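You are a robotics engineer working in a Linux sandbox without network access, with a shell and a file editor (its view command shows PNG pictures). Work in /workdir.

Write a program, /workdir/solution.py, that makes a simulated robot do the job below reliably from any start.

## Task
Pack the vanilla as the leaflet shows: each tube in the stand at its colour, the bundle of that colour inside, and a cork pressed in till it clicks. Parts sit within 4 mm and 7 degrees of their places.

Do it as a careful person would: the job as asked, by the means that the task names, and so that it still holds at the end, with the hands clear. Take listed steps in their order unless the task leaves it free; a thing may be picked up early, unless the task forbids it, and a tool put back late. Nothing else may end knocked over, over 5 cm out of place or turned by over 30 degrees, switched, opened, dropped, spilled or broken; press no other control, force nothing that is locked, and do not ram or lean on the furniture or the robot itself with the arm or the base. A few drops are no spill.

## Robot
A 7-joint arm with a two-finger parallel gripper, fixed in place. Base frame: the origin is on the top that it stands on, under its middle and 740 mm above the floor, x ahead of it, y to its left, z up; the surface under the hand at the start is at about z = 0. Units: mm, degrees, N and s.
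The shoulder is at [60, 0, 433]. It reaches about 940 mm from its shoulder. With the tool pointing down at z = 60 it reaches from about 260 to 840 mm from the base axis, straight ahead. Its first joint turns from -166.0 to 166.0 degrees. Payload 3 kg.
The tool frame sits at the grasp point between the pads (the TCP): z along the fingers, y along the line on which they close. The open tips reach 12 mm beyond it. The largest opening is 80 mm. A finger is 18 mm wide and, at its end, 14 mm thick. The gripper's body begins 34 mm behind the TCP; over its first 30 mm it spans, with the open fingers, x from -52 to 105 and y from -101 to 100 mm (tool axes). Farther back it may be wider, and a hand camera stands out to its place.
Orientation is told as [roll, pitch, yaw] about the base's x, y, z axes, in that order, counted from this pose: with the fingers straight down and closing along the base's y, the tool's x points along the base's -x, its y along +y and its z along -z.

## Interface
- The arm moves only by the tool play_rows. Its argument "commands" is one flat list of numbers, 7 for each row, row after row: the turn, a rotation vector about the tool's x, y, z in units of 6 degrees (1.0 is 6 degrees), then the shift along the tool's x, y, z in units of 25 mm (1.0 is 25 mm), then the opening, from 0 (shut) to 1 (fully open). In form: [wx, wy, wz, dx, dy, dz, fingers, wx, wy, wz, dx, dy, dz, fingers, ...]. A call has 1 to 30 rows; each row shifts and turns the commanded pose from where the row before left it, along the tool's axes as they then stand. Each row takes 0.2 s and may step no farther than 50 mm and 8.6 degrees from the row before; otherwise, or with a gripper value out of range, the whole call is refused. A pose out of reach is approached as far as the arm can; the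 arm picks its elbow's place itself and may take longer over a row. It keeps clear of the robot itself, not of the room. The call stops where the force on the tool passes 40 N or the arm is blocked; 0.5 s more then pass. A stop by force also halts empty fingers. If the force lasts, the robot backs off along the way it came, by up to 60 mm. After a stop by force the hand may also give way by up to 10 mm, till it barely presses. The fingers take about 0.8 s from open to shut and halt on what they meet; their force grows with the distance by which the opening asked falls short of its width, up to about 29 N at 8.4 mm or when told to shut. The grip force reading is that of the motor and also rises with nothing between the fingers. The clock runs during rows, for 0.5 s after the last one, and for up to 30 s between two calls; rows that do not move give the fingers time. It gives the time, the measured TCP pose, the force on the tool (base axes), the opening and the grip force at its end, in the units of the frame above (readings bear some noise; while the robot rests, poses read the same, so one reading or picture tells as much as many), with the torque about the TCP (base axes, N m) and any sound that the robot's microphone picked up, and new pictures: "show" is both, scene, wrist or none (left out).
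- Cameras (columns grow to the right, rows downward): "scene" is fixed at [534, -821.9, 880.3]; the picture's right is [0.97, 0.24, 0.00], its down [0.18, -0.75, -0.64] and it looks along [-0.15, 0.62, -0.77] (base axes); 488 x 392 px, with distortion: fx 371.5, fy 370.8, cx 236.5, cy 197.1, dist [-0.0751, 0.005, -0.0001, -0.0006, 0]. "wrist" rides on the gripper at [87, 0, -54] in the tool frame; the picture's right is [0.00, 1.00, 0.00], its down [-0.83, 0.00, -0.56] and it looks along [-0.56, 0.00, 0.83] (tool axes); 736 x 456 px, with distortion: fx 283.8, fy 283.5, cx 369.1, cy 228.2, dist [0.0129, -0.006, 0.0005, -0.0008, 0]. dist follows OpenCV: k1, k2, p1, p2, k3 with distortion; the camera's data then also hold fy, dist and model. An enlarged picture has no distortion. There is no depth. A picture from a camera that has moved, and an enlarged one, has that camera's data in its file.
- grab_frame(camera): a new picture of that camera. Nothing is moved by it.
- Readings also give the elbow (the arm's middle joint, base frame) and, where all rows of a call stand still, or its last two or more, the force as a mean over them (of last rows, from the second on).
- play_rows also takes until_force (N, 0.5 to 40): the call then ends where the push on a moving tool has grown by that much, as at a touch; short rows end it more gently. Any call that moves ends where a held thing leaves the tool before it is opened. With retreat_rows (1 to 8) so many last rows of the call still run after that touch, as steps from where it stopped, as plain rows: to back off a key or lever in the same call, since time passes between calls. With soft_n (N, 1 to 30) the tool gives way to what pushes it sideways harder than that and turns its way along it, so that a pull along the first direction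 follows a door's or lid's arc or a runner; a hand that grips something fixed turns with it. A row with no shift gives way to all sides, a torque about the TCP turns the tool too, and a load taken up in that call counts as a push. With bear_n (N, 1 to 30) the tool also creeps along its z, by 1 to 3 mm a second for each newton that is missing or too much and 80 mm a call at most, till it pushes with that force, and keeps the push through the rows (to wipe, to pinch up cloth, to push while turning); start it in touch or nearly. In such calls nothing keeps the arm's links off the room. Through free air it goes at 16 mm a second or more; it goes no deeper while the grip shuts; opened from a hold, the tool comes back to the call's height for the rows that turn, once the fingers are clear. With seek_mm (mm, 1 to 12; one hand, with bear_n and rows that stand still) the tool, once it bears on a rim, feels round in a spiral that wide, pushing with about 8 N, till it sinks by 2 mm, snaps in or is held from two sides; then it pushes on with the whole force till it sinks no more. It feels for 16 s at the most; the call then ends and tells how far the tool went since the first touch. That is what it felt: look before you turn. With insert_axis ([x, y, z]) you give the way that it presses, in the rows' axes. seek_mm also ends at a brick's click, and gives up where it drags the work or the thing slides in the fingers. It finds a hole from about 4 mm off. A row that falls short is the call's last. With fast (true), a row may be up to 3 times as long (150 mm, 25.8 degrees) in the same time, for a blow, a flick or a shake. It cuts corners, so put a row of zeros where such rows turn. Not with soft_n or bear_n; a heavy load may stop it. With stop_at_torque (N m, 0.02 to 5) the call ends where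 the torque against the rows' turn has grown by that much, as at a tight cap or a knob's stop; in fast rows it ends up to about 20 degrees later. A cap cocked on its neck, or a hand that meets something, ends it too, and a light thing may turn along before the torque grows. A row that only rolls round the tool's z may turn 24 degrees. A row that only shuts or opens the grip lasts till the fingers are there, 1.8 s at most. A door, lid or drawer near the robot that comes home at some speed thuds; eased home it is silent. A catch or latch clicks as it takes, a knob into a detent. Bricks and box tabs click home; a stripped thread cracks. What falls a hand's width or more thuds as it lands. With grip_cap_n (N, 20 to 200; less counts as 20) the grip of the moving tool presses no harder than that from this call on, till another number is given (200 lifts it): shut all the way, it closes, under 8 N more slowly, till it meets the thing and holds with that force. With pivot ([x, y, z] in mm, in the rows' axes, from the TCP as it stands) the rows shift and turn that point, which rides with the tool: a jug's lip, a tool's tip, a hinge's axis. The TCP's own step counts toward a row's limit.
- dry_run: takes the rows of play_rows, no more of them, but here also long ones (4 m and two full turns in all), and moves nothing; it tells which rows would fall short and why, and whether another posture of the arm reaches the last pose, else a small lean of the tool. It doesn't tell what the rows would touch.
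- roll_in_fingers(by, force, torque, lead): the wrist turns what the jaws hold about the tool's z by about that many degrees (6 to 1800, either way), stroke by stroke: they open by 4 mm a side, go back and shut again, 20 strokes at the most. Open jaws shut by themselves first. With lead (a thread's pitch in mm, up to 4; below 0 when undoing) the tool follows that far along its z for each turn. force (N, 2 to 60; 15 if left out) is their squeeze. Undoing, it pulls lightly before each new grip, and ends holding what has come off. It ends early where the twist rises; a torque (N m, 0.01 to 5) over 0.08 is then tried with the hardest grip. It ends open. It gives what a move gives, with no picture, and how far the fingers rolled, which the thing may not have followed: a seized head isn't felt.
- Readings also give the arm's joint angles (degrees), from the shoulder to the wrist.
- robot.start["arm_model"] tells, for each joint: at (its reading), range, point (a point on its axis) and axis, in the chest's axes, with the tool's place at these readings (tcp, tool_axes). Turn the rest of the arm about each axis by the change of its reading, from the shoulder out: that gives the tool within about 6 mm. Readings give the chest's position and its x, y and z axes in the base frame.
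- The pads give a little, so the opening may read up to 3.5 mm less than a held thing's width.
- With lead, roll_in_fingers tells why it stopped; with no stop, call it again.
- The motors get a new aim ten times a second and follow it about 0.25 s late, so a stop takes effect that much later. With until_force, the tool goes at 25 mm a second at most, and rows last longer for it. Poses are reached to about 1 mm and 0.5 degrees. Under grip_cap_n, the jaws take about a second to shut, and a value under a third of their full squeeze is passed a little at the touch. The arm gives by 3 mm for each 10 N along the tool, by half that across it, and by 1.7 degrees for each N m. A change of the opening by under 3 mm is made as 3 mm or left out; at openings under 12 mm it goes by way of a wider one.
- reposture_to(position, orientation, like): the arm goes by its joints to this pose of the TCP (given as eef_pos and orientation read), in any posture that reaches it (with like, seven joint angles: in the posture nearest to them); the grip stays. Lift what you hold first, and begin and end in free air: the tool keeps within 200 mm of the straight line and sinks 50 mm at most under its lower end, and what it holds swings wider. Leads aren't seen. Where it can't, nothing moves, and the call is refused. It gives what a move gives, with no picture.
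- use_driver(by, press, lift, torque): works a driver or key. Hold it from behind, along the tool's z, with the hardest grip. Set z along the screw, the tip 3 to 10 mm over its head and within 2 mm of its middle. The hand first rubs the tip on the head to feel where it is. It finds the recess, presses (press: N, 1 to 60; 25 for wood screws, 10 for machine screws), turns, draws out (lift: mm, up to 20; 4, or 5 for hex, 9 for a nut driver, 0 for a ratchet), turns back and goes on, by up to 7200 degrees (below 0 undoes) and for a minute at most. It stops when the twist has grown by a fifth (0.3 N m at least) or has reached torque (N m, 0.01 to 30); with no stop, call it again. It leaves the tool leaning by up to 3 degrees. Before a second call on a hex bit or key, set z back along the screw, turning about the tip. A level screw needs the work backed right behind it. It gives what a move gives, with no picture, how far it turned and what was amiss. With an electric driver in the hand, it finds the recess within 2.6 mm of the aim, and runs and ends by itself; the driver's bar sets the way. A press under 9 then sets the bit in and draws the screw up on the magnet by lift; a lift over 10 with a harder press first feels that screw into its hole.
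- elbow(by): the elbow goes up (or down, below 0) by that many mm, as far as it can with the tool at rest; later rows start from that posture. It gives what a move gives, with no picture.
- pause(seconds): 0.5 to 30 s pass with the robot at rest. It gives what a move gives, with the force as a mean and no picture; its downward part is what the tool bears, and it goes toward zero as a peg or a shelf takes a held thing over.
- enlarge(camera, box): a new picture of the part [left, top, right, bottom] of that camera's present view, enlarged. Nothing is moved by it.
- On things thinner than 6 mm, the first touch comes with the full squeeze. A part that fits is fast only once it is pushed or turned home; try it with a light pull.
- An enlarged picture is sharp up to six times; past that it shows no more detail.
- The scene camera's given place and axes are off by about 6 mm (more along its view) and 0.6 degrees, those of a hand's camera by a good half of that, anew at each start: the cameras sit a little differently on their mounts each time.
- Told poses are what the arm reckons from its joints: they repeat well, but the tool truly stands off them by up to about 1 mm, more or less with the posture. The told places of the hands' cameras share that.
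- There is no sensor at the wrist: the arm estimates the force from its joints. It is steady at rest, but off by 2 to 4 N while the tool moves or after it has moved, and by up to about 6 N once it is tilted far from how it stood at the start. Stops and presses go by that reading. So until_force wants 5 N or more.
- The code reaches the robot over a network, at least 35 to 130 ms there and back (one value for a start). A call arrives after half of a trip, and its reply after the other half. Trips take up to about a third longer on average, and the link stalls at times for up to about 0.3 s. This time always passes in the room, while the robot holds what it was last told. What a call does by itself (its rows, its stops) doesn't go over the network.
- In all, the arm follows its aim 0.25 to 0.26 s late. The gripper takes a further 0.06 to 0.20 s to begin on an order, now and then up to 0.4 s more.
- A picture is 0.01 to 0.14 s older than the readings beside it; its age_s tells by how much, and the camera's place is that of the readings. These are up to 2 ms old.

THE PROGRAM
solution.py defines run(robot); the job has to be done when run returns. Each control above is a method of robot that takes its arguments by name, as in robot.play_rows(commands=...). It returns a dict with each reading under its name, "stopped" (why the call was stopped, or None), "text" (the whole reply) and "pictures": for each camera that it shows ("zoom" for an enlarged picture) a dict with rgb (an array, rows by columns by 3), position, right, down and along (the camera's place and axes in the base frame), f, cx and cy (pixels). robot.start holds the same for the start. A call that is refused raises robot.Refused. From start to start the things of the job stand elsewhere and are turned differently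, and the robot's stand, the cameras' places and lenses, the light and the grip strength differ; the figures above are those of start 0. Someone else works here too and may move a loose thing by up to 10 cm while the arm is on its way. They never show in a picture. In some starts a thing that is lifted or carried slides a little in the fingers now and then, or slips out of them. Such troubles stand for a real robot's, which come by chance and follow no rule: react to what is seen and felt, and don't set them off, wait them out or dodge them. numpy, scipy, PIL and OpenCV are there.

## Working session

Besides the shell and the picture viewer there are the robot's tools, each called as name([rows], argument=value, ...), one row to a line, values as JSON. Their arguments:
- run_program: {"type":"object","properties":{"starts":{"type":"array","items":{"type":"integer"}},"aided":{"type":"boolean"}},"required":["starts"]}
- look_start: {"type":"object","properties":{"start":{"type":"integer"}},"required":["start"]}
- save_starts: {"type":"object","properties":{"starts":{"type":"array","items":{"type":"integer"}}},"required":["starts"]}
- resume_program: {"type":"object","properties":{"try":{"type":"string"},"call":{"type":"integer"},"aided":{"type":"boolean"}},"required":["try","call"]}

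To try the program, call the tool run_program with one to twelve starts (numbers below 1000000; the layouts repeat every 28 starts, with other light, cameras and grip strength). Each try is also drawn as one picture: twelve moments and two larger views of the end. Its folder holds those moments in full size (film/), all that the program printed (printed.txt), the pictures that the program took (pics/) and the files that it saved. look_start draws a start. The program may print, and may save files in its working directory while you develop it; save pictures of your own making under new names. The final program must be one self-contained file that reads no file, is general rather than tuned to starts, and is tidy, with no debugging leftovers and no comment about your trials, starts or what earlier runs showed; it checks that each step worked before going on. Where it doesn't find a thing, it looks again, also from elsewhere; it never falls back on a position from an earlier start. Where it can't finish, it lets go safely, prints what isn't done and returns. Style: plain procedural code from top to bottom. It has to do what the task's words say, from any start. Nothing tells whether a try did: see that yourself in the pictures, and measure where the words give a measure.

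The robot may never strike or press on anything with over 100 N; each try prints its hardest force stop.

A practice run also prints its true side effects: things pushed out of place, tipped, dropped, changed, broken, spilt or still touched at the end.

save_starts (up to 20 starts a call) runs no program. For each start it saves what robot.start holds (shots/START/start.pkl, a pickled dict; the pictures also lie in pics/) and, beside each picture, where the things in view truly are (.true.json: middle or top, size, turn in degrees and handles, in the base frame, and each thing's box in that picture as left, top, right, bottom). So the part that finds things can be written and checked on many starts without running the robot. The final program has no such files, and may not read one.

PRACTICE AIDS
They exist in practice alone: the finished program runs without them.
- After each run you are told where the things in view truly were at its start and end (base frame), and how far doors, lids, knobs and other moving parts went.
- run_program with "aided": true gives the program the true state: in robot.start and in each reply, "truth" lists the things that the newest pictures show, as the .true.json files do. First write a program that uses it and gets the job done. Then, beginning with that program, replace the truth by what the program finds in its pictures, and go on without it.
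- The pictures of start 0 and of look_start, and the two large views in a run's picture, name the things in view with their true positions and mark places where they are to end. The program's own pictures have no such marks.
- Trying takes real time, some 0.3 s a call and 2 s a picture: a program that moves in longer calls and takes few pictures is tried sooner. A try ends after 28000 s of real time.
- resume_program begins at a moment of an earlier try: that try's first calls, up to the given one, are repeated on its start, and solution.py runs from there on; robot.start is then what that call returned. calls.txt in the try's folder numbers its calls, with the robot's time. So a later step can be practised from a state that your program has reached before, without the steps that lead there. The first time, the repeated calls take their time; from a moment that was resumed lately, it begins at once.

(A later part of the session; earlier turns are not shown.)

run_program(starts=[2], aided=true)

```text
start 2: the program ran to its end; ended at 4 s after 17 calls; force stops 0; side effects: none; picture: runs/003_start2/film.png
truly, at the start (base frame, mm): vanilla stand middle [276.0, 548.0, 17.0], turned 65.0 degrees; red label tube middle [429.0, 691.0, 75.0], turned -104.0 degrees; red tied vanilla bundle middle [287.0, 241.0, 22.0], turned -95.0 degrees; yellow label tube middle [227.0, 763.0, 75.0], turned 2.0 degrees; yellow tied vanilla bundle middle [296.0, 345.0, 22.0], turned -95.0 degrees; green label tube middle [331.0, 763.0, 75.0], turned -117.0 degrees; green tied vanilla bundle middle [283.0, 190.0, 22.0], turned -95.0 degrees; blue label tube middle [414.0, 795.0, 75.0], turned 8.0 degrees; blue tied vanilla bundle middle [292.0, 293.0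, 22.0], turned -95.0 degrees; cork stopper middle [422.0, 557.0, 13.0], turned -35.0 degrees; cork stopper middle [236.0, 85.0, 13.0], turned -75.0 degrees; cork stopper middle [154.0, 349.0, 13.0], turned -26.0 degrees; cork stopper middle [351.0, 97.0, 13.0], turned -120.0 degrees; drying rest middle [290.0, 267.0, 7.0], turned -95.0 degrees
truly, at the end (base frame, mm): vanilla stand middle [276.0, 548.0, 17.0], turned 65.0 degrees; red label tube middle [429.0, 691.0, 75.0], turned -104.0 degrees; red tied vanilla bundle middle [287.0, 241.0, 22.0], turned -95.0 degrees; yellow label tube middle [227.0, 763.0, 75.0], turned 2.0 degrees; yellow tied vanilla bundle middle [296.0, 345.0, 22.0], turned -95.0 degrees; green label tube middle [331.0, 763.0, 75.0], turned -117.0 degrees; green tied vanilla bundle middle [283.0, 190.0, 22.0], turned -95.0 degrees; blue label tube middle [414.0, 795.0, 75.0], turned 8.0 degrees; blue tied vanilla bundle middle [292.0, 293.0, 22.0], turned -95.0 degrees; cork stopper middle [422.0, 557.0, 13.0], turned -35.0 degrees; cork stopper middle [236.0, 85.0, 13.0], turned -75.0 degrees; cork stopper middle [154.0, 349.0, 13.0], turned -26.0 degrees; cork stopper middle [351.0, 97.0, 13.0], turned -120.0 degrees
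tre': [154.0, 349.0, 13.0], 'size': [34.0, 34.0, 27.0], 'yaw': -26.0, 'tilt': 0, 'foot_top_z': [0.0, 27.0]}, {'name': 'cork stopper', 'centre': [351.0, 97.0, 13.0], 'size': [34.0, 34.0, 27.0], 'yaw': -120.0, 'tilt': 0, 'foot_top_z': [0.0, 27.0]}], 'pictures': {}}
dict_keys(['stopped', 'text', 'clock', 'eef_pos', 'orientation', 'contact_force', 'ft_torque', 'gripper_width', 'gripper_force', 'joint angles', 'elbow', 'chest position', 'chest axes', 'truth', 'pictures', 'arm_model']) [{'name': 'vanilla stand', 'centre': [276.0, 548.0, 17.0], 'size': [270.0, 76.0, 34.0], 'yaw': 65.0, 'tilt': 0, 'foot_top_z': [0.0, 34.0]}, {'name': 'red label tube', 'centre': [429.0, 691.0, 75.0], 'size': [30.0, 29.0, 150.0], 'yaw': -104.0, 'tilt': 0, 'foot_top_z': [0.0, 150.0]}, {'name': 'red tied vanilla bundle', 'centre': [287.0, 241.0, 22.0], 'size': [19.0, 16.0, 126.0], 'yaw': -95.0, 'tilt': 90, 'foot_top_z': [14.0, 30.0]}, {'name': 'yellow label tube', 'centre': [227.0, 763.0, 75.0], 'size': [30.0, 29.0, 150.0], 'yaw': 2.0, 'tilt': 0, 'foot_top_z': [0.0, 150.0]}, {'name': 'yellow tied vanilla bundle', 'centre': [296.0, 345.0, 22.0], 'size': [19.0, 16.0, 126.0], 'yaw': -95.0, 'tilt': 90, 'foot_top_z': [14.0, 30.0]}, {'name': 'green label tube', 'centre': [331.0, 763.0, 75.0], 'size': [30.0, 29.0, 150.0], 'yaw': -117.0, 'tilt': 0, 'foot_top_z': [0.0, 150.0]}, {'name': 'green tied vanilla bundle', 'centre': [283.0, 190.0, 22.0], 'size': [19.0, 16.0, 126.0], 'yaw': -95.0, 'tilt': 90, 'foot_top_z': [14.0, 30.0]}, {'name': 'blue label tube', 'centre': [414.0, 795.0, 75.0], 'size': [30.0, 29.0, 150.0], 'yaw': 8.0, 'tilt': 0, 'foot_top_z': [0.0, 150.0]}, {'name': 'blue tied vanilla bundle', 'centre': [292.0, 293.0, 22.0], 'size': [19.0, 16.0, 126.0], 'yaw': -95.0, 'tilt': 90, 'foot_top_z': [14.0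, 30.0]}, {'name': 'cork stopper', 'centre': [422.0, 557.0, 13.0], 'size': [34.0, 34.0, 27.0], 'yaw': -35.0, 'tilt': 0, 'foot_top_z': [0.0, 27.0]}, {'name': 'cork stopper', 'centre': [236.0, 85.0, 13.0], 'size': [34.0, 34.0, 27.0], 'yaw': -75.0, 'tilt': 0, 'foot_top_z': [0.0, 27.0]}, {'name': 'cork stopper', 'centre': [154.0, 349.0, 13.0], 'size': [34.0, 34.0, 27.0], 'yaw': -26.0, 'tilt': 0, 'foot_top_z': [0.0, 27.0]}, {'name': 'cork stopper', 'centre': [351.0, 97.0, 13.0], 'size': [34.0, 34.0, 27.0], 'yaw': -120.0, 'tilt': 0, 'foot_top_z': [0.0, 27.0]}, {'name': 'drying rest', 'centre': [290.0, 267.0, 7.0], 'size': [210.0, 120.0, 14.0], 'yaw': -95.0, 'tilt': 0, 'foot_top_z': [0.0, 14.0]}]
```

```bash
cd /workdir/runs/003_start2; ls . pics film; cat calls.txt; cut -c1-900 printed.txt | sed -e "s/'truth.*//" | head -120
```

```text
.:
calls.txt
film
film.png
pics
printed.txt
solution.py

film:
00_0s.png
01_0s.png
02_0s.png
03_0s.png
04_0s.png
05_0s.png
06_4s.png
07_4s.png
08_4s.png
09_4s.png
10_4s.png
11_4s.png

pics:
000_scene.json
000_scene.png
000_wrist.json
000_wrist.png
001_zoom.json
001_zoom.png
002_zoom.json
002_zoom.png
003_zoom.json
003_zoom.png
004_zoom.json
004_zoom.png
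005_zoom.json
005_zoom.png
006_zoom.json
006_zoom.png
007_zoom.json
007_zoom.png
008_zoom.json
008_zoom.png
009_zoom.json
009_zoom.png
010_zoom.json
010_zoom.png
011_zoom.json
011_zoom.png
012_zoom.json
012_zoom.png
013_zoom.json
013_zoom.png
1 0.1 s enlarge
2 0.2 s enlarge
3 0.3 s enlarge
4 0.4 s enlarge
5 0.5 s enlarge
6 0.6 s enlarge
7 0.7 s enlarge
8 0.8 s enlarge
9 0.9 s enlarge
10 1.0 s enlarge
11 1.1 s enlarge
12 1.2 s enlarge
13 1.3 s enlarge
14 3.0 s play_rows
15 4.1 s play_rows
16 4.2 s dry_run
17 4.3 s dry_run
[0, 50, 230, 280] 1.66 times; it has an f, cx and cy of its own {'position': array([-109.4, 1089.3,  659.8]), 'right': array([-0.8073, -0.5901,  0.    ]), 'down': array([-0.3505,  0.4795, -0.8045]), 'along': array([ 0.4748, -0.6495, -0.5939]), 'f': 828.2, 'cx': 435.6, 'cy': 250.9, 'age_s': 0.097, 'rgb': (392, 488, 3)}
[0, 110, 80, 190] 4.79 times; it has an f, cx and cy of its own {'position': array([-109.4, 1089.3,  659.8]), 'right': array([-0.8073, -0.5901,  0.    ]), 'down': array([-0.3505,  0.4795, -0.8045]), 'along': array([ 0.4748, -0.6495, -0.5939]), 'f': 2385.3, 'cx': 1198.2, 'cy': 425.9, 'age_s': 0.107, 'rgb': (392, 488, 3)}
[60, 90, 140, 170] 4.81 times; it has an f, cx and cy of its own {'position': array([-109.4, 1089.3,  659.8]), 'right': array([-0.8073, -0.5901,  0.    ]), 'down': array([-0.3505,  0.4795, -0.8045]), 'along': array([ 0.4748, -0.6495, -0.5939]), 'f': 2395.4, 'cx': 906.2, 'cy': 522.6, 'age_s': 0.096, 'rgb': (392, 488, 3)}
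[110, 70, 190, 150] 4.81 times; it has an f, cx and cy of its own {'position': array([-109.4, 1089.3,  659.8]), 'right': array([-0.8073, -0.5901,  0.    ]), 'down': array([-0.3505,  0.4795, -0.8045]), 'along': array([ 0.4748, -0.6495, -0.5939]), 'f': 2397.9, 'cx': 663.2, 'cy': 619.0, 'age_s': 0.086, 'rgb': (392, 488, 3)}
[30, 180, 110, 260] 4.82 times; it has an f, cx and cy of its own {'position': array([-109.4, 1089.3,  659.8]), 'right': array([-0.8073, -0.5901,  0.    ]), 'down': array([-0.3505,  0.4795, -0.8045]), 'along': array([ 0.4748, -0.6495, -0.5939]), 'f': 2400.4, 'cx': 1054.5, 'cy': 83.4, 'age_s': 0.086, 'rgb': (392, 488, 3)}
[90, 150, 170, 230] 4.86 times; it has an f, cx and cy of its own {'position': array([-109.4, 1089.3,  659.8]), 'right': array([-0.8073, -0.5901,  0.    ]), 'down': array([-0.3505,  0.4795, -0.8045]), 'along': array([ 0.4748, -0.6495, -0.5939]), 'f': 2418.4, 'cx': 763.4, 'cy': 230.5, 'age_s': 0.105, 'rgb': (392, 488, 3)}
[140, 120, 220, 200] 4.87 times; it has an f, cx and cy of its own {'position': array([-109.4, 1089.3,  659.8]), 'right': array([-0.8073, -0.5901,  0.    ]), 'down': array([-0.3505,  0.4795, -0.8045]), 'along': array([ 0.4748, -0.6495, -0.5939]), 'f': 2423.5, 'cx': 519.6, 'cy': 377.3, 'age_s': 0.095, 'rgb': (392, 488, 3)}
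[40, 210, 210, 380] 2.25 times; it has an f, cx and cy of its own {'position': array([-109.4, 1089.3,  659.8]), 'right': array([-0.8073, -0.5901,  0.    ]), 'down': array([-0.3505,  0.4795, -0.8045]), 'along': array([ 0.4748, -0.6495, -0.5939]), 'f': 1118.4, 'cx': 499.1, 'cy': -29.2, 'age_s': 0.094, 'rgb': (392, 488, 3)}
[160, 215, 320, 310] 3.03 times; it has an f, cx and cy of its own {'position': array([-109.4, 1089.3,  659.8]), 'right': array([-0.8073, -0.5901,  0.    ]), 'down': array([-0.3505,  0.4795, -0.8045]), 'along': array([ 0.4748, -0.6495, -0.5939]), 'f': 1510.6, 'cx': 233.1, 'cy': -4.1, 'age_s': 0.094, 'rgb': (392, 488, 3)}
[255, 150, 360, 230] 4.62 times; it has an f, cx and cy of its own {'position': array([-109.4, 1089.3,  659.8]), 'right': array([-0.8073, -0.5901,  0.    ]), 'down': array([-0.3505,  0.4795, -0.8045]), 'along': array([ 0.4748, -0.6495, -0.5939]), 'f': 2300.3, 'cx': -85.7, 'cy': 228.8, 'age_s': 0.093, 'rgb': (392, 488, 3)}
[165, 215, 195, 245] 12.98 times; it has an f, cx and cy of its own {'position': array([-109.4, 1089.3,  659.8]), 'right': array([-0.8073, -0.5901,  0.    ]), 'down': array([-0.3505,  0.4795, -0.8045]), 'along': array([ 0.4748, -0.6495, -0.5939]), 'f': 6467.4, 'cx': 978.6, 'cy': -232.9, 'age_s': 0.083, 'rgb': (392, 488, 3)}
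2.27 times; it has an f, cx and cy of its own {'position': array([-71.9, 380.7, 338. ]), 'right': array([ 1.0e-04,  1.0e+00, -1.2e-03]), 'down': array([8.258e-01, 5.000e-04, 5.640e-01]), 'along': array([ 0.564 , -0.0009, -0.8258]), 'f': 645.0, 'cx': 370.2, 'cy': 227.7, 'age_s': 0.073, 'rgb': (454, 736, 3)}
0.99 times; it has an f, cx and cy of its own {'position': array([-71.9, 380.7, 338. ]), 'right': array([ 2.0e-04,  1.0e+00, -1.2e-03]), 'down': array([8.258e-01, 5.000e-04, 5.640e-01]), 'along': array([ 0.564 , -0.001 , -0.8258]), 'f': 281.1, 'cx': 367.7, 'cy': 227.8, 'age_s': 0.073, 'rgb': (454, 736, 3)}
{'stopped': None, 'text': "clock: 3.0\neef_pos: [-60.6, 380.9, 284.9]\norientation: [0.0, -0.1, 0.0]\ncontact_force: [0.7, -1.9, -0.5]\nft_torque: [0.3, -0.1, -0.02]\ngripper_width: 80.0\ngripper_force: 0.0\njoint angles: [69.6, -13.4, 40.2, 155.1, 14.4, 36.1, 97.3]\nelbow: [5.8, 8.1, 754.9]\njoints allow a turn about the tool's z of: [20.0, -320.0]\nchest position: [-0.1, 0.0, 433.0]\nchest axes: [[1.0, 0.0, 0.0], [0.0, 1.0, 0.0], [0.0, 0.0, 1.0]]", 'clock': 3.0, 'eef_pos': [-60.6, 380.9, 284.9], 'orientation': [0.0, -0.1, 0.0], 'contact_force': [0.7, -1.9, -0.5], 'ft_torque': [0.3, -0.1, -0.02], 'gripper_width': 80.0, 'gripper_force': 0.0, 'joint angles': [69.6, -13.4, 40.2, 155.1, 14.4, 36.1, 97.3], 'elbow': [5.8, 8.1, 754.9], "joints allow a turn about the tool's z of": [20.0, -320.0], 'chest position': [-0.1, 0.0, 433.0], 'chest axes': [[1.0, 0.0, 0.0], [0.0, 1.0, 0.0], [0.0, 0.0, 1
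{'stopped': None, 'text': "clock: 4.1\neef_pos: [-60.6, 380.9, 284.8]\norientation: [-18.1, 0.0, 0.1]\ncontact_force: [0.6, -1.1, -1.1]\nft_torque: [0.23, 0.12, -0.03]\ngripper_width: 80.0\ngripper_force: 0.0\njoint angles: [65.9, -2.9, 39.9, 142.7, 7.8, 57.3, 100.2]\nelbow: [31.1, 65.0, 751.9]\njoints allow a turn about the tool's z of: [20.0, -310.0]\nchest position: [-0.1, 0.0, 433.0]\nchest axes: [[1.0, 0.0, 0.0], [0.0, 1.0, 0.0], [0.0, 0.0, 1.0]]", 'clock': 4.1, 'eef_pos': [-60.6, 380.9, 284.8], 'orientation': [-18.1, 0.0, 0.1], 'contact_force': [0.6, -1.1, -1.1], 'ft_torque': [0.23, 0.12, -0.03], 'gripper_width': 80.0, 'gripper_force': 0.0, 'joint angles': [65.9, -2.9, 39.9, 142.7, 7.8, 57.3, 100.2], 'elbow': [31.1, 65.0, 751.9], "joints allow a turn about the tool's z of": [20.0, -310.0], 'chest position': [-0.1, 0.0, 433.0], 'chest axes': [[1.0, 0.0, 0.0], [0.0, 1.0, 0.0], [0.0, 
{'stopped': None, 'text': 'every row is in reach', 'every row is in reach': '', 
{'stopped': None, 'text': 'every row is in reach', 'every row is in reach': '', 
dict_keys(['stopped', 'text', 'clock', 'eef_pos', 'orientation', 'contact_force', 'ft_torque', 'gripper_width', 'gripper_force', 'joint angles', 'elbow', 'chest position', 'chest axes', 
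```

```bash
cd /workdir; cat > mont.py <<'EOF'
import sys
from PIL import Image, ImageDraw
def mont(files,out,cols=3,scale=1.0):
    ims=[Image.open(f).convert('RGB') for f in files]
    ims=[i.resize((int(i.width*scale),int(i.height*scale)),Image.LANCZOS) for i in ims]
    w=max(i.width for i in ims);h=max(i.height for i in ims)
    W=Image.new('RGB',(w*min(cols,len(ims)),h*((len(ims)+cols-1)//cols)))
    for k,i in enumerate(ims):
        ImageDraw.Draw(i).text((3,3),files[k].split('/')[-1],fill=(255,0,255))
        W.paste(i,((k%cols)*w,(k//cols)*h))
    W.save(out)
if __name__=='__main__':
    mont(sys.argv[4:],sys.argv[1],int(sys.argv[2]),float(sys.argv[3]))
EOF
python3 mont.py v/m.png 3 1.2 runs/003_start2/pics/00[2-9]_zoom.png runs/003_start2/pics/010_zoom.png
```

```text
(no output)
```

View /workdir/v/m.png

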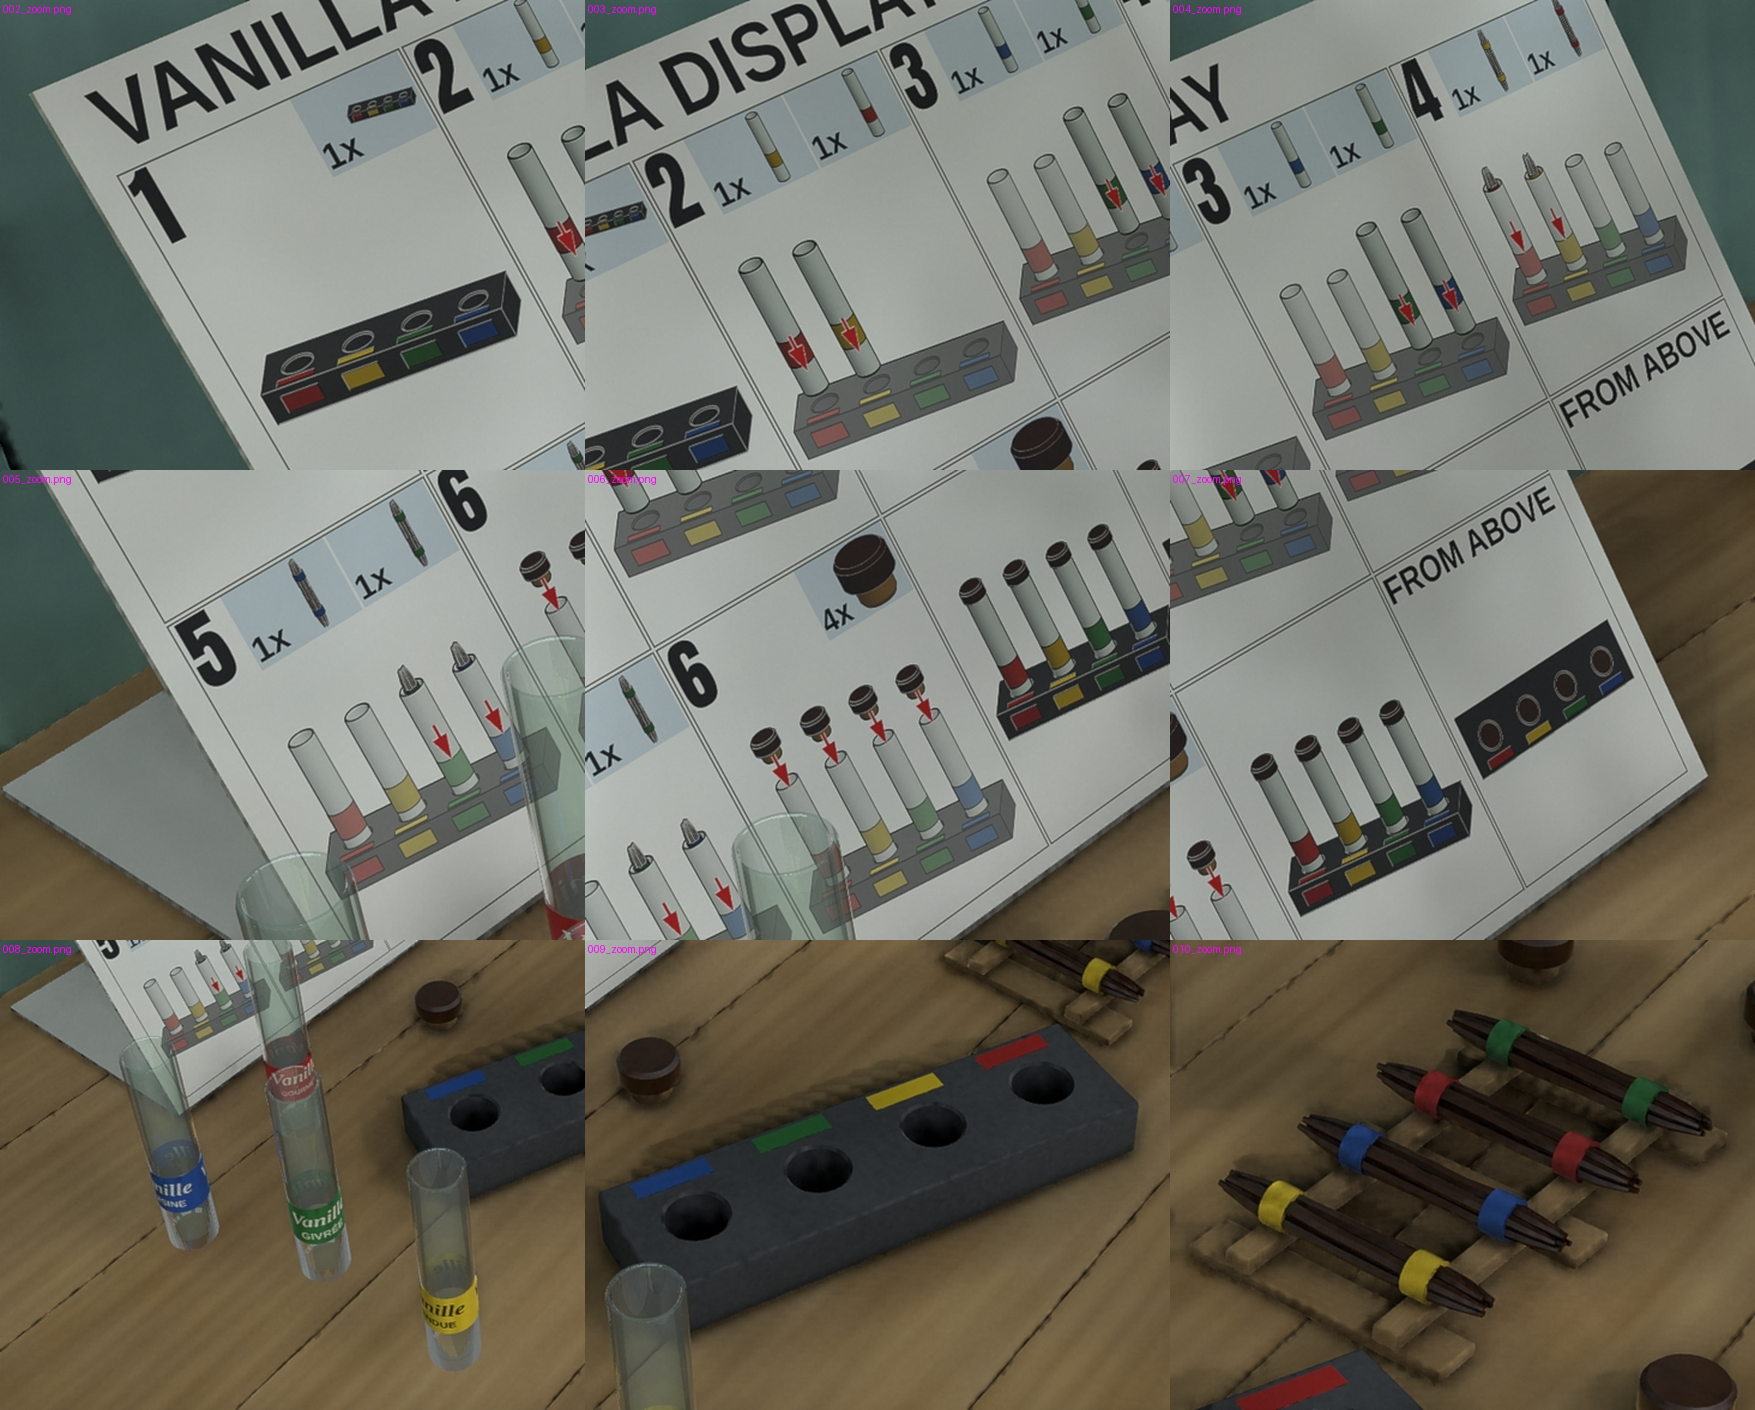

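```bash
cd /workdir; cat > base.py <<'EOF'
import numpy as np, cv2, time, pickle
from scipy.spatial.transform import Rotation as Rot
R0=np.diag([-1.,1,-1])
def pose(r):
    return np.array(r['eef_pos']), Rot.from_euler('xyz',r['orientation'],degrees=True).as_matrix()@R0
def rpy(R): return [float(a) for a in Rot.from_matrix(R@R0).as_euler('xyz',degrees=True)]
def Rz(a): return Rot.from_euler('z',a,degrees=True).as_matrix()
def Ry(a): return Rot.from_euler('y',a,degrees=True).as_matrix()
def Rx(a): return Rot.from_euler('x',a,degrees=True).as_matrix()
def short(r): return {k:r[k] for k in r if k not in('text','truth','pictures','chest position','chest axes','arm_model','elbow')}
def rows(p0,Ra,p,R,g,step=40,turn=7):
    w=Rot.from_matrix(Ra.T@R).as_rotvec(); d=np.array(p)-p0
    n=int(max(1,np.ceil(np.linalg.norm(d)/step),np.ceil(np.degrees(np.linalg.norm(w))/turn)))
    out=[]
    for i in range(n):
        Ri=Ra@Rot.from_rotvec(w*i/n).as_matrix()
        out.append([*np.degrees(w)/n/6,*(Ri.T@d)/n/25,g])
    return out
def go(robot,r,p,R,g,step=40,turn=7,**kw):
    rs=rows(*pose(r),p,R,g,step,turn)
    for i in range(0,len(rs),30):
        r=robot.play_rows(commands=[float(x) for row in rs[i:i+30] for x in row],**kw)
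        if r['stopped']: break
    return r
def proj(c,P):
    P=np.atleast_2d(P)-c['position']
    x,y,z=P@c['right'],P@c['down'],P@c['along']
    x,y=x/z,y/z
    if 'dist' in c:
        k1,k2,p1,p2,k3=c['dist'];r2=x*x+y*y;k=1+r2*(k1+r2*(k2+r2*k3))
        x,y=x*k+2*p1*x*y+p2*(r2+2*x*x),y*k+p1*(r2+2*y*y)+2*p2*x*y
    return np.stack([c['f']*x+c['cx'],c.get('fy',c['f'])*y+c['cy']],-1)
def zoom(robot,cam,c,P,size):
    u=proj(c,P)[0];h=size/2*c['f']/((np.array(P)-c['position'])@c['along'])
    H,W=c['rgb'].shape[:2];w=h*W/H
    return robot.enlarge(camera=cam,box=[int(max(0,u[0]-w)),int(max(0,u[1]-h)),int(min(W,u[0]+w)),int(min(H,u[1]+h))])['pictures']['zoom']
EOF
cat base.py > solution.py; cat >> solution.py <<'EOF'
def run(robot):
    r=robot.start;sc=r['pictures']['scene'];log=[]
    P=sc['position']+sc['along']*700
    print(P)
    r=go(robot,r,[200,450,380],R0,1);print(short(r))
    az=np.degrees(np.arctan2(sc['along'][1],sc['along'][0]))
    P=np.array([200,600,330.])
    for yaw,g in((az+90,1),(az+180,1),(az+270,0)):
        R=Rz(yaw)@R0
        try:
            r=robot.reposture_to(position=list(P),orientation=rpy(R));print(short(r))
        except robot.Refused as e: print('refused',e)
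        r=go(robot,r,P,R,g);print(short(r))
        r=robot.play_rows(commands=[0,0,0,0,0,0,g]*4,show='wrist');print(short(r))
        log.append((short(r),zoom(robot,'scene',sc,P+[0,0,70],230),r['pictures']['wrist']))
    for i in range(4):
        r=robot.play_rows(commands=[0,0,0,0,0,0,0]);print(short(r))
    r=go(robot,r,[300,450,380],Rz(90)@R0,0);print(short(r))
    r=go(robot,r,[60,420,300],Rz(90)@R0,0);print(short(r))
    r=go(robot,r,[60,420,30],Rz(90)@R0,0);print(short(r))
    r=go(robot,r,[60,420,0],Rz(90)@R0,0,step=3,until_force=8);print(r['text'])
    for i in range(3):
        r=robot.play_rows(commands=[0,0,0,0,0,0,0]*2);print(short(r))
    for i in range(4):
        r=robot.play_rows(commands=[0,0,0,0,0,1/25,0]);print(short(r))
    for i in range(3):
        r=robot.play_rows(commands=[0,0,0,0,0,0,0]*2);print(short(r))
    r=go(robot,r,[60,420,100],Rz(90)@R0,0);print(short(r))
    print(robot.dry_run(commands=[0,0,0,30,0,0,1])['text'])
    print(robot.dry_run(commands=[0,0,0,-30,0,0,1])['text'])
    print(robot.dry_run(commands=[0,0,0,1,0,0,1]*14)['text'])
    pickle.dump(log,open('log.pkl','wb'))
EOF
```

```text
(no output)
```

run_program(starts=[2])

```text
start 2: the program ran to its end; ended at 43 s after 35 calls; force stops 1, the hardest at 40 N; side effects: none; picture: runs/004_start2/film.png
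truly, at the start (base frame, mm): vanilla stand middle [276.0, 548.0, 17.0], turned 65.0 degrees; red label tube middle [429.0, 691.0, 75.0], turned -104.0 degrees; red tied vanilla bundle middle [287.0, 241.0, 22.0], turned -95.0 degrees; yellow label tube middle [227.0, 763.0, 75.0], turned 2.0 degrees; yellow tied vanilla bundle middle [296.0, 345.0, 22.0], turned -95.0 degrees; green label tube middle [331.0, 763.0, 75.0], turned -117.0 degrees; green tied vanilla bundle middle [283.0, 190.0, 22.0], turned -95.0 degrees; blue label tube middle [414.0, 795.0, 75.0], turned 8.0 degrees; blue tied vanilla bundle middle [292.0, 293.0, 22.0], turned -95.0 degrees; cork stopper middle [422.0, 557.0, 13.0], turned -35.0 degrees; cork stopper middle [236.0, 85.0, 13.0], turned -75.0 degrees; cork stopper middle [154.0, 349.0, 13.0], turned -26.0 degrees; cork stopper middle [351.0, 97.0, 13.0], turned -120.0 degrees; drying rest middle [290.0, 267.0, 7.0], turned -95.0 degrees
truly, at the end (base frame, mm): vanilla stand middle [276.0, 548.0, 17.0], turned 65.0 degrees; red label tube middle [429.0, 691.0, 75.0], turned -104.0 degrees; red tied vanilla bundle middle [287.0, 241.0, 22.0], turned -95.0 degrees; yellow label tube middle [227.0, 763.0, 75.0], turned 2.0 degrees; yellow tied vanilla bundle middle [296.0, 345.0, 22.0], turned -95.0 degrees; green label tube middle [331.0, 763.0, 75.0], turned -117.0 degrees; green tied vanilla bundle middle [283.0, 190.0, 22.0], turned -95.0 degrees; blue label tube middle [414.0, 795.0, 75.0], turned 8.0 degrees; blue tied vanilla bundle middle [292.0, 293.0, 22.0], turned -95.0 degrees; cork stopper middle [422.0, 557.0, 13.0], turned -35.0 degrees; cork stopper middle [236.0, 85.0, 13.0], turned -75.0 degrees; cork stopper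 middle [154.0, 349.0, 13.0], turned -26.0 degrees; cork stopper middle [351.0, 97.0, 13.0], turned -120.0 degrees; drying rest middle [290.0, 267.0, 7.0], turned -95.0 degrees
1, the hardest at 40 N'}
{'stopped': None, 'clock': 38.3, 'eef_pos': [58.5, 420.8, 12.5], 'orientation': [0.2, -0.2, 90.3], 'contact_force': [1.6, -4.2, 12.1], 'ft_torque': [0.15, -0.09, -0.12], 'gripper_width': 0.0, 'gripper_force': 0.2, 'joint angles': [63.1, 46.3, 14.1, 132.2, -77.2, 10.2, 59.6], "joints allow a turn about the tool's z of": [180.0, -270.0], 'stops so far': '1, the hardest at 40 N'}
{'stopped': None, 'clock': 39.2, 'eef_pos': [58.5, 420.8, 12.5], 'orientation': [0.2, -0.2, 90.3], 'contact_force': [1.5, -4.0, 11.6], 'mean force': [1.57, -4.05, 11.64], 'ft_torque': [0.15, -0.09, -0.12], 'gripper_width': 0.0, 'gripper_force': 0.5, 'joint angles': [63.1, 46.3, 14.2, 132.2, -77.2, 10.2, 59.6], "joints allow a turn about the tool's z of": [180.0, -270.0], 'stops so far': '1, the hardest at 40 N'}
{'stopped': None, 'clock': 40.3, 'eef_pos': [58.5, 420.8, 12.5], 'orientation': [0.2, -0.2, 90.3], 'contact_force': [1.6, -4.1, 11.7], 'mean force': [1.58, -4.04, 11.65], 'ft_torque': [0.17, -0.09, -0.1], 'gripper_width': 0.0, 'gripper_force': 0.1, 'joint angles': [63.1, 46.3, 14.2, 132.2, -77.2, 10.2, 59.6], "joints allow a turn about the tool's z of": [180.0, -270.0], 'stops so far': '1, the hardest at 40 N'}
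{'stopped': None, 'clock': 41.2, 'eef_pos': [58.5, 420.8, 12.5], 'orientation': [0.2, -0.2, 90.3], 'contact_force': [1.6, -3.9, 11.7], 'mean force': [1.57, -4.03, 11.65], 'ft_torque': [0.16, -0.08, -0.12], 'gripper_width': 0.0, 'gripper_force': 0.1, 'joint angles': [63.1, 46.3, 14.2, 132.2, -77.2, 10.2, 59.6], "joints allow a turn about the tool's z of": [180.0, -270.0], 'stops so far': '1, the hardest at 40 N'}
{'stopped': None, 'clock': 42.4, 'eef_pos': [60.4, 419.2, 96.3], 'orientation': [0.0, -0.1, 89.8], 'contact_force': [2.0, -1.9, -1.0], 'ft_torque': [0.22, -0.16, -0.12], 'gripper_width': 0.0, 'gripper_force': 0.0, 'joint angles': [52.0, 32.0, 26.6, 142.9, -61.0, 15.7, 45.2], "joints allow a turn about the tool's z of": [150.0, -260.0], 'stops so far': '1, the hardest at 40 N'}
would fall short: row 1 (row 1: the arm would meet the robot's body; short by 556.0 mm and 0.0 degrees; another posture of the arm reaches the last pose)
would fall short: row 1 (row 1: the arm is stretched; short by 375.0 mm and 0.0 degrees; no clear posture reaches the last pose from here)
would fall short: row 8, 9, 10, 11, 12, 13, 14 (row 8: the arm would meet the robot's body; short by 6.0 mm and 0.0 degrees; no clear posture reaches the last pose from here)
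```

```bash
cd /workdir; d=$(ls -d runs/* | tail -1); ls $d; cut -c1-330 $d/printed.txt | sed -e "s/'//g; s/contact_force/F/; s/gripper_//g; s/orientation/o/; s/stopped: None, //; s/joints allow.*//"; python3 mont.py v/m.png 3 1.2 $d/pics/*zoom.png
```

```text
calls.txt
film
film.png
log.pkl
pics
printed.txt
solution.py
[222.96 634.65 244.07]
{clock: 2.5, eef_pos: [199.3, 449.8, 380.2], o: [0.0, 0.0, 0.0], F: [0.0, -1.7, -0.3], ft_torque: [0.04, -0.1, -0.09], width: 80.0, force: 0.0, joint angles: [39.2, -11.3, 33.0, 137.4, 7.7, 52.4, 66.9], "
{clock: 4.2, eef_pos: [198.6, 600.3, 329.7], o: [0.2, 0.0, 36.2], F: [1.2, -1.8, -1.4], ft_torque: [0.32, 0.11, -0.02], width: 80.0, force: 0.0, joint angles: [67.4, 18.0, 10.2, 110.4, -3.8, 51.8, 43.3]}
{clock: 5.2, eef_pos: [200.3, 599.9, 330.3], o: [-0.3, 0.0, 36.2], F: [1.0, -2.6, -0.5], ft_torque: [0.49, -0.19, 0.01], width: 80.0, force: 0.0, joint angles: [67.5, 18.1, 10.1, 110.1, -4.2, 52.4, 43.4], "
{clock: 7.3, eef_pos: [201.9, 599.6, 329.9], o: [-0.2, 0.0, 36.2], F: [1.7, -1.6, 0.4], mean force: [0.68, -1.68, -0.15], ft_torque: [0.2, -0.19, 0.05], width: 80.0, force: 0.0, joint angles: [67.3, 18.1, 10.1, 110.1, -4.1, 52.2, 43.2], "
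{clock: 10.1, eef_pos: [199.7, 600.0, 329.7], o: [-0.1, -0.1, 126.4], F: [0.3, -1.3, -0.1], ft_torque: [0.32, 0.01, -0.07], width: 80.0, force: 0.0, joint angles: [45.5, 21.0, 34.0, 110.1, -14.5, 52.9, -39.9]}
{clock: 10.9, eef_pos: [199.8, 600.0, 329.8], o: [-0.1, -0.1, 126.2], F: [0.3, -1.3, -0.1], ft_torque: [0.31, 0.02, -0.06], width: 80.0, force: 0.0, joint angles: [45.5, 21.0, 33.9, 110.1, -14.5, 52.9, -39.8], "
{clock: 12.4, eef_pos: [199.8, 600.0, 329.8], o: [-0.1, -0.1, 126.2], F: [0.3, -1.4, -0.1], mean force: [0.35, -1.29, -0.15], ft_torque: [0.33, 0.02, -0.06], width: 80.0, force: 0.0, joint angles: [45.5, 21.0, 33.9, 110.1, -14.5, 52.9, -39.8], "
{clock: 15.2, eef_pos: [200.3, 600.1, 330.1], o: [-0.1, -0.1, -143.8], F: [1.0, -2.1, -0.7], ft_torque: [0.13, -0.05, 0.02], width: 80.0, force: 0.0, joint angles: [26.3, 29.8, 56.4, 108.9, -29.3, 57.2, -120.4]}
{clock: 16.5, eef_pos: [200.1, 600.1, 330.1], o: [-0.1, -0.1, -143.9], F: [1.3, -2.2, -0.6], ft_torque: [0.13, -0.03, 0.03], width: 0.0, force: 22.7, joint angles: [26.3, 29.8, 56.4, 108.9, -29.3, 57.2, -120.3], "
{clock: 17.9, eef_pos: [200.1, 600.1, 330.1], o: [-0.1, -0.1, -143.9], F: [1.1, -2.0, -0.5], mean force: [1.1, -2.09, -0.51], ft_torque: [0.12, -0.04, 0.03], width: 0.0, force: 23.1, joint angles: [26.3, 29.8, 56.4, 108.9, -29.3, 57.2, -120.3], "joints allo
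{clock: 18.9, eef_pos: [200.1, 600.1, 330.1], o: [-0.1, -0.1, -143.9], F: [1.0, -2.0, -0.5], mean force: [1.08, -2.09, -0.5], ft_torque: [0.12, -0.05, 0.02], width: 0.0, force: 22.6, joint angles: [26.3, 29.8, 56.4, 108.9, -29.3, 57.2, -120.3], "joints allo
{clock: 19.7, eef_pos: [200.1, 600.1, 330.1], o: [-0.1, -0.1, -143.9], F: [1.0, -2.1, -0.5], mean force: [1.07, -2.07, -0.52], ft_torque: [0.13, -0.06, 0.03], width: 0.0, force: 22.2, joint angles: [26.3, 29.8, 56.4, 108.9, -29.3, 57.2, -120.3], "joints all
{clock: 20.5, eef_pos: [200.1, 600.1, 330.1], o: [-0.1, -0.1, -143.9], F: [1.1, -2.2, -0.7], mean force: [1.08, -2.08, -0.53], ft_torque: [0.15, -0.04, 0.02], width: 0.0, force: 22.3, joint angles: [26.3, 29.8, 56.4, 108.9, -29.3, 57.2, -120.3], "joints all
{clock: 21.3, eef_pos: [200.1, 600.1, 330.1], o: [-0.1, -0.1, -143.9], F: [1.3, -2.1, -0.5], mean force: [1.06, -2.07, -0.52], ft_torque: [0.12, -0.02, 0.03], width: 0.0, force: 22.5, joint angles: [26.3, 29.8, 56.4, 108.9, -29.3, 57.2, -120.3], "joints all
{clock: 25.7, eef_pos: [299.1, 449.7, 379.6], o: [-0.5, -0.1, 89.9], F: [-0.3, -0.8, 0.0], ft_torque: [0.22, -0.08, -0.02], width: 0.0, force: 22.6, joint angles: [15.0, -4.6, 46.7, 130.4, 3.8, 52.6, -30.6], "
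{clock: 27.7, eef_pos: [60.6, 419.1, 301.2], o: [-0.2, 0.3, 89.8], F: [1.2, -1.1, 0.0], ft_torque: [0.23, -0.07, -0.13], width: 0.0, force: 22.6, joint angles: [31.7, -18.2, 60.5, 150.2, 23.8, 41.8, -17.2], "
{clock: 30.1, eef_pos: [58.1, 420.6, 29.9], o: [0.3, -0.2, 90.3], F: [0.6, -0.4, 0.8], ft_torque: [-0.01, -0.07, -0.09], width: 0.0, force: 22.6, joint angles: [61.0, 43.4, 16.3, 134.6, -74.4, 11.2, 56.7], "
clock: 32.1
eef_pos: [58.3, 420.7, 12.6]
o: [0.3, -0.2, 90.3]
F: [0.6, -1.7, 0.3]
ft_torque: [0.26, 0.0, -0.11]
width: 0.0
force: 0.1
joint angles: [63.0, 46.3, 14.2, 132.2, -77.3, 10.1, 59.6]
elbow: [171.1, 262.0, 593.0]

chest position: [-0.1, 0.0, 433.0]
chest axes: [[1.0, 0.0, 0.0], [0.0, 1.0, 0.0], [0.0, 0.0, 1.0]]
stops so far: 1, the hardest at 40 N
stopped in row 8: the force on the tool passed its limit at 40 N (the readings are from after the stop); the commanded pose is now the measured one
{clock: 33.1, eef_pos: [58.5, 420.8, 12.6], o: [0.3, -0.2, 90.3], F: [0.9, -1.6, 0.1], mean force: [0.69, -1.57, 0.15], ft_torque: [0.28, 0.03, -0.11], width: 0.0, force: 0.0, joint angles: [63.0, 46.3, 14.1, 132.2, -77.3, 10.1, 59.6], "
{clock: 34.1, eef_pos: [58.5, 420.8, 12.6], o: [0.3, -0.2, 90.3], F: [0.7, -1.5, 0.1], mean force: [0.82, -1.54, 0.06], ft_torque: [0.27, -0.01, -0.1], width: 0.0, force: 0.0, joint angles: [63.0, 46.3, 14.1, 132.2, -77.3, 10.1, 59.6], "
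{clock: 35.1, eef_pos: [58.5, 420.8, 12.6], o: [0.3, -0.2, 90.3], F: [0.8, -1.6, -0.1], mean force: [0.89, -1.53, 0.05], ft_torque: [0.27, 0.0, -0.1], width: 0.0, force: 0.0, joint angles: [63.0, 46.3, 14.1, 132.2, -77.3, 10.1, 59.6], "
{clock: 35.8, eef_pos: [58.5, 420.8, 12.5], o: [0.3, -0.2, 90.3], F: [1.1, -1.8, 2.6], ft_torque: [0.24, -0.02, -0.11], width: 0.0, force: 0.0, joint angles: [63.0, 46.3, 14.1, 132.2, -77.3, 10.1, 59.7], "
{clock: 36.7, eef_pos: [58.5, 420.8, 12.5], o: [0.2, -0.2, 90.3], F: [1.2, -2.8, 6.0], ft_torque: [0.21, -0.06, -0.12], width: 0.0, force: 0.3, joint angles: [63.1, 46.3, 14.1, 132.2, -77.2, 10.2, 59.6], "
{clock: 37.5, eef_pos: [58.5, 420.8, 12.5], o: [0.2, -0.2, 90.3], F: [1.5, -3.6, 9.1], ft_torque: [0.17, -0.07, -0.14], width: 0.0, force: 0.4, joint angles: [63.1, 46.3, 14.1, 132.2, -77.2, 10.2, 59.6], "
{clock: 38.3, eef_pos: [58.5, 420.8, 12.5], o: [0.2, -0.2, 90.3], F: [1.6, -4.2, 12.1], ft_torque: [0.15, -0.09, -0.12], width: 0.0, force: 0.2, joint angles: [63.1, 46.3, 14.1, 132.2, -77.2, 10.2, 59.6], "
{clock: 39.2, eef_pos: [58.5, 420.8, 12.5], o: [0.2, -0.2, 90.3], F: [1.5, -4.0, 11.6], mean force: [1.57, -4.05, 11.64], ft_torque: [0.15, -0.09, -0.12], width: 0.0, force: 0.5, joint angles: [63.1, 46.3, 14.2, 132.2, -77.2, 10.2, 59.6], "
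{clock: 40.3, eef_pos: [58.5, 420.8, 12.5], o: [0.2, -0.2, 90.3], F: [1.6, -4.1, 11.7], mean force: [1.58, -4.04, 11.65], ft_torque: [0.17, -0.09, -0.1], width: 0.0, force: 0.1, joint angles: [63.1, 46.3, 14.2, 132.2, -77.2, 10.2, 59.6], "
{clock: 41.2, eef_pos: [58.5, 420.8, 12.5], o: [0.2, -0.2, 90.3], F: [1.6, -3.9, 11.7], mean force: [1.57, -4.03, 11.65], ft_torque: [0.16, -0.08, -0.12], width: 0.0, force: 0.1, joint angles: [63.1, 46.3, 14.2, 132.2, -77.2, 10.2, 59.6], "
{clock: 42.4, eef_pos: [60.4, 419.2, 96.3], o: [0.0, -0.1, 89.8], F: [2.0, -1.9, -1.0], ft_torque: [0.22, -0.16, -0.12], width: 0.0, force: 0.0, joint angles: [52.0, 32.0, 26.6, 142.9, -61.0, 15.7, 45.2], "
would fall short: row 1 (row 1: the arm would meet the robots body; short by 556.0 mm and 0.0 degrees; another posture of the arm reaches the last pose)
would fall short: row 1 (row 1: the arm is stretched; short by 375.0 mm and 0.0 degrees; no clear posture reaches the last pose from here)
would fall short: row 8, 9, 10, 11, 12, 13, 14 (row 8: the arm would meet the robots body; short by 6.0 mm and 0.0 degrees; no clear posture reaches the last pose from here)
```

View /workdir/v/m.png

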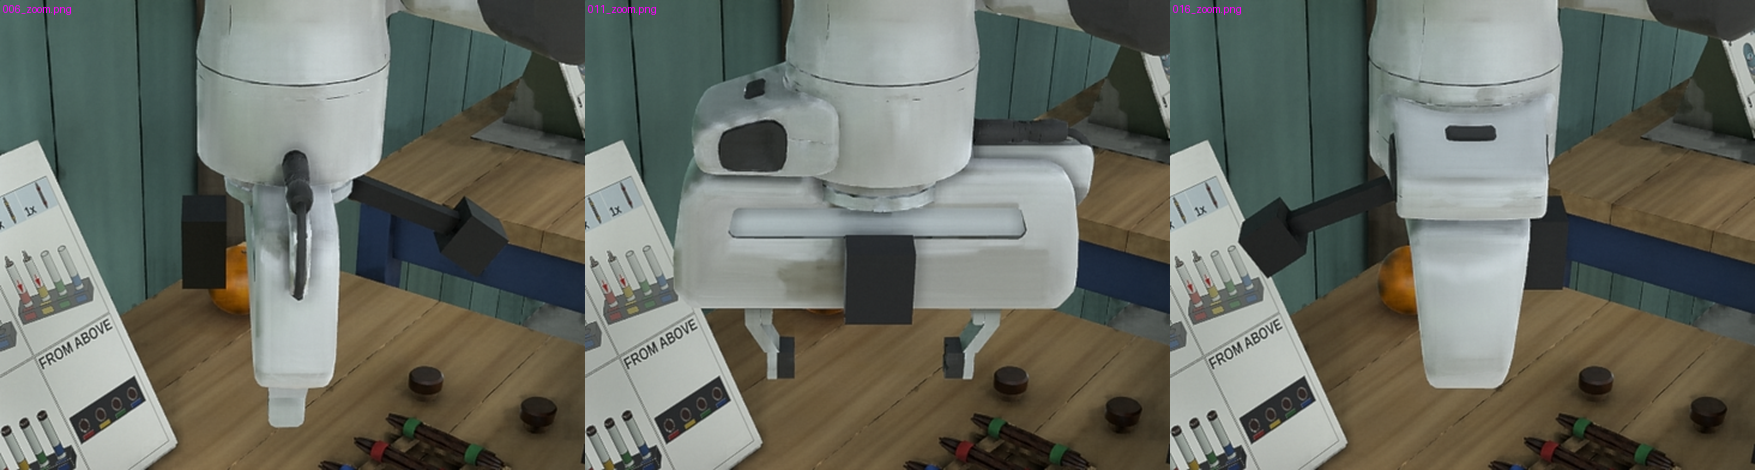

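```bash
cd /workdir; cat > ov.py <<'EOF'
from base import *
import itertools
def drawbox(im,c,p,R,lo,hi,col,s=1):
    V=np.array(list(itertools.product(*zip(lo,hi))),float)
    U=(proj(c,V@R.T+p)+.5)*s-.5
    for i in range(8):
        for b in (1,2,4):
            if not i&b: cv2.line(im,tuple((U[i]*16).astype(int)),tuple((U[i|b]*16).astype(int)),col,1,cv2.LINE_AA,4)
def big(c,s): return cv2.resize(c['rgb'][...,::-1],None,fx=s,fy=s,interpolation=cv2.INTER_CUBIC)
if __name__=='__main__':
    log=pickle.load(open('runs/004_start2/log.pkl','rb'))
    out=[]
    for r,c,w in log:
        p,R=pose(r);im=big(c,1.7);g=r['gripper_width']/2
        p=p+c['right']*0
        for lo,hi,col in (([-20,-101,-66],[20,100,-34],(0,0,255)),([-30,-104,-100],[30,104,-66],(0,0,255)),([-52,-16,-100],[-32,16,-54],(0,255,0)),([69,-15,-73],[105,15,-36],(0,255,0)),([-9,g,-8],[9,g+14,12],(255,0,0)),([-10,-g-26,-34],[10,-g,-8],(255,0,0)),([-44,-44,-160],[44,44,-107],(255,0,255)),([-32,-88,-150],[32,-30,-107],(255,255,0))):
            drawbox(im,c,p,R,lo,hi,col,1.7)
        out.append(im)
    cv2.imwrite('v/m.png',np.vstack([np.hstack(out[:2]),np.hstack([out[2],cv2.resize(log[0][2]['rgb'][...,::-1],out[2].shape[1::-1])])]))
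EOF
python3 ov.py
```

```text
(no output)
```

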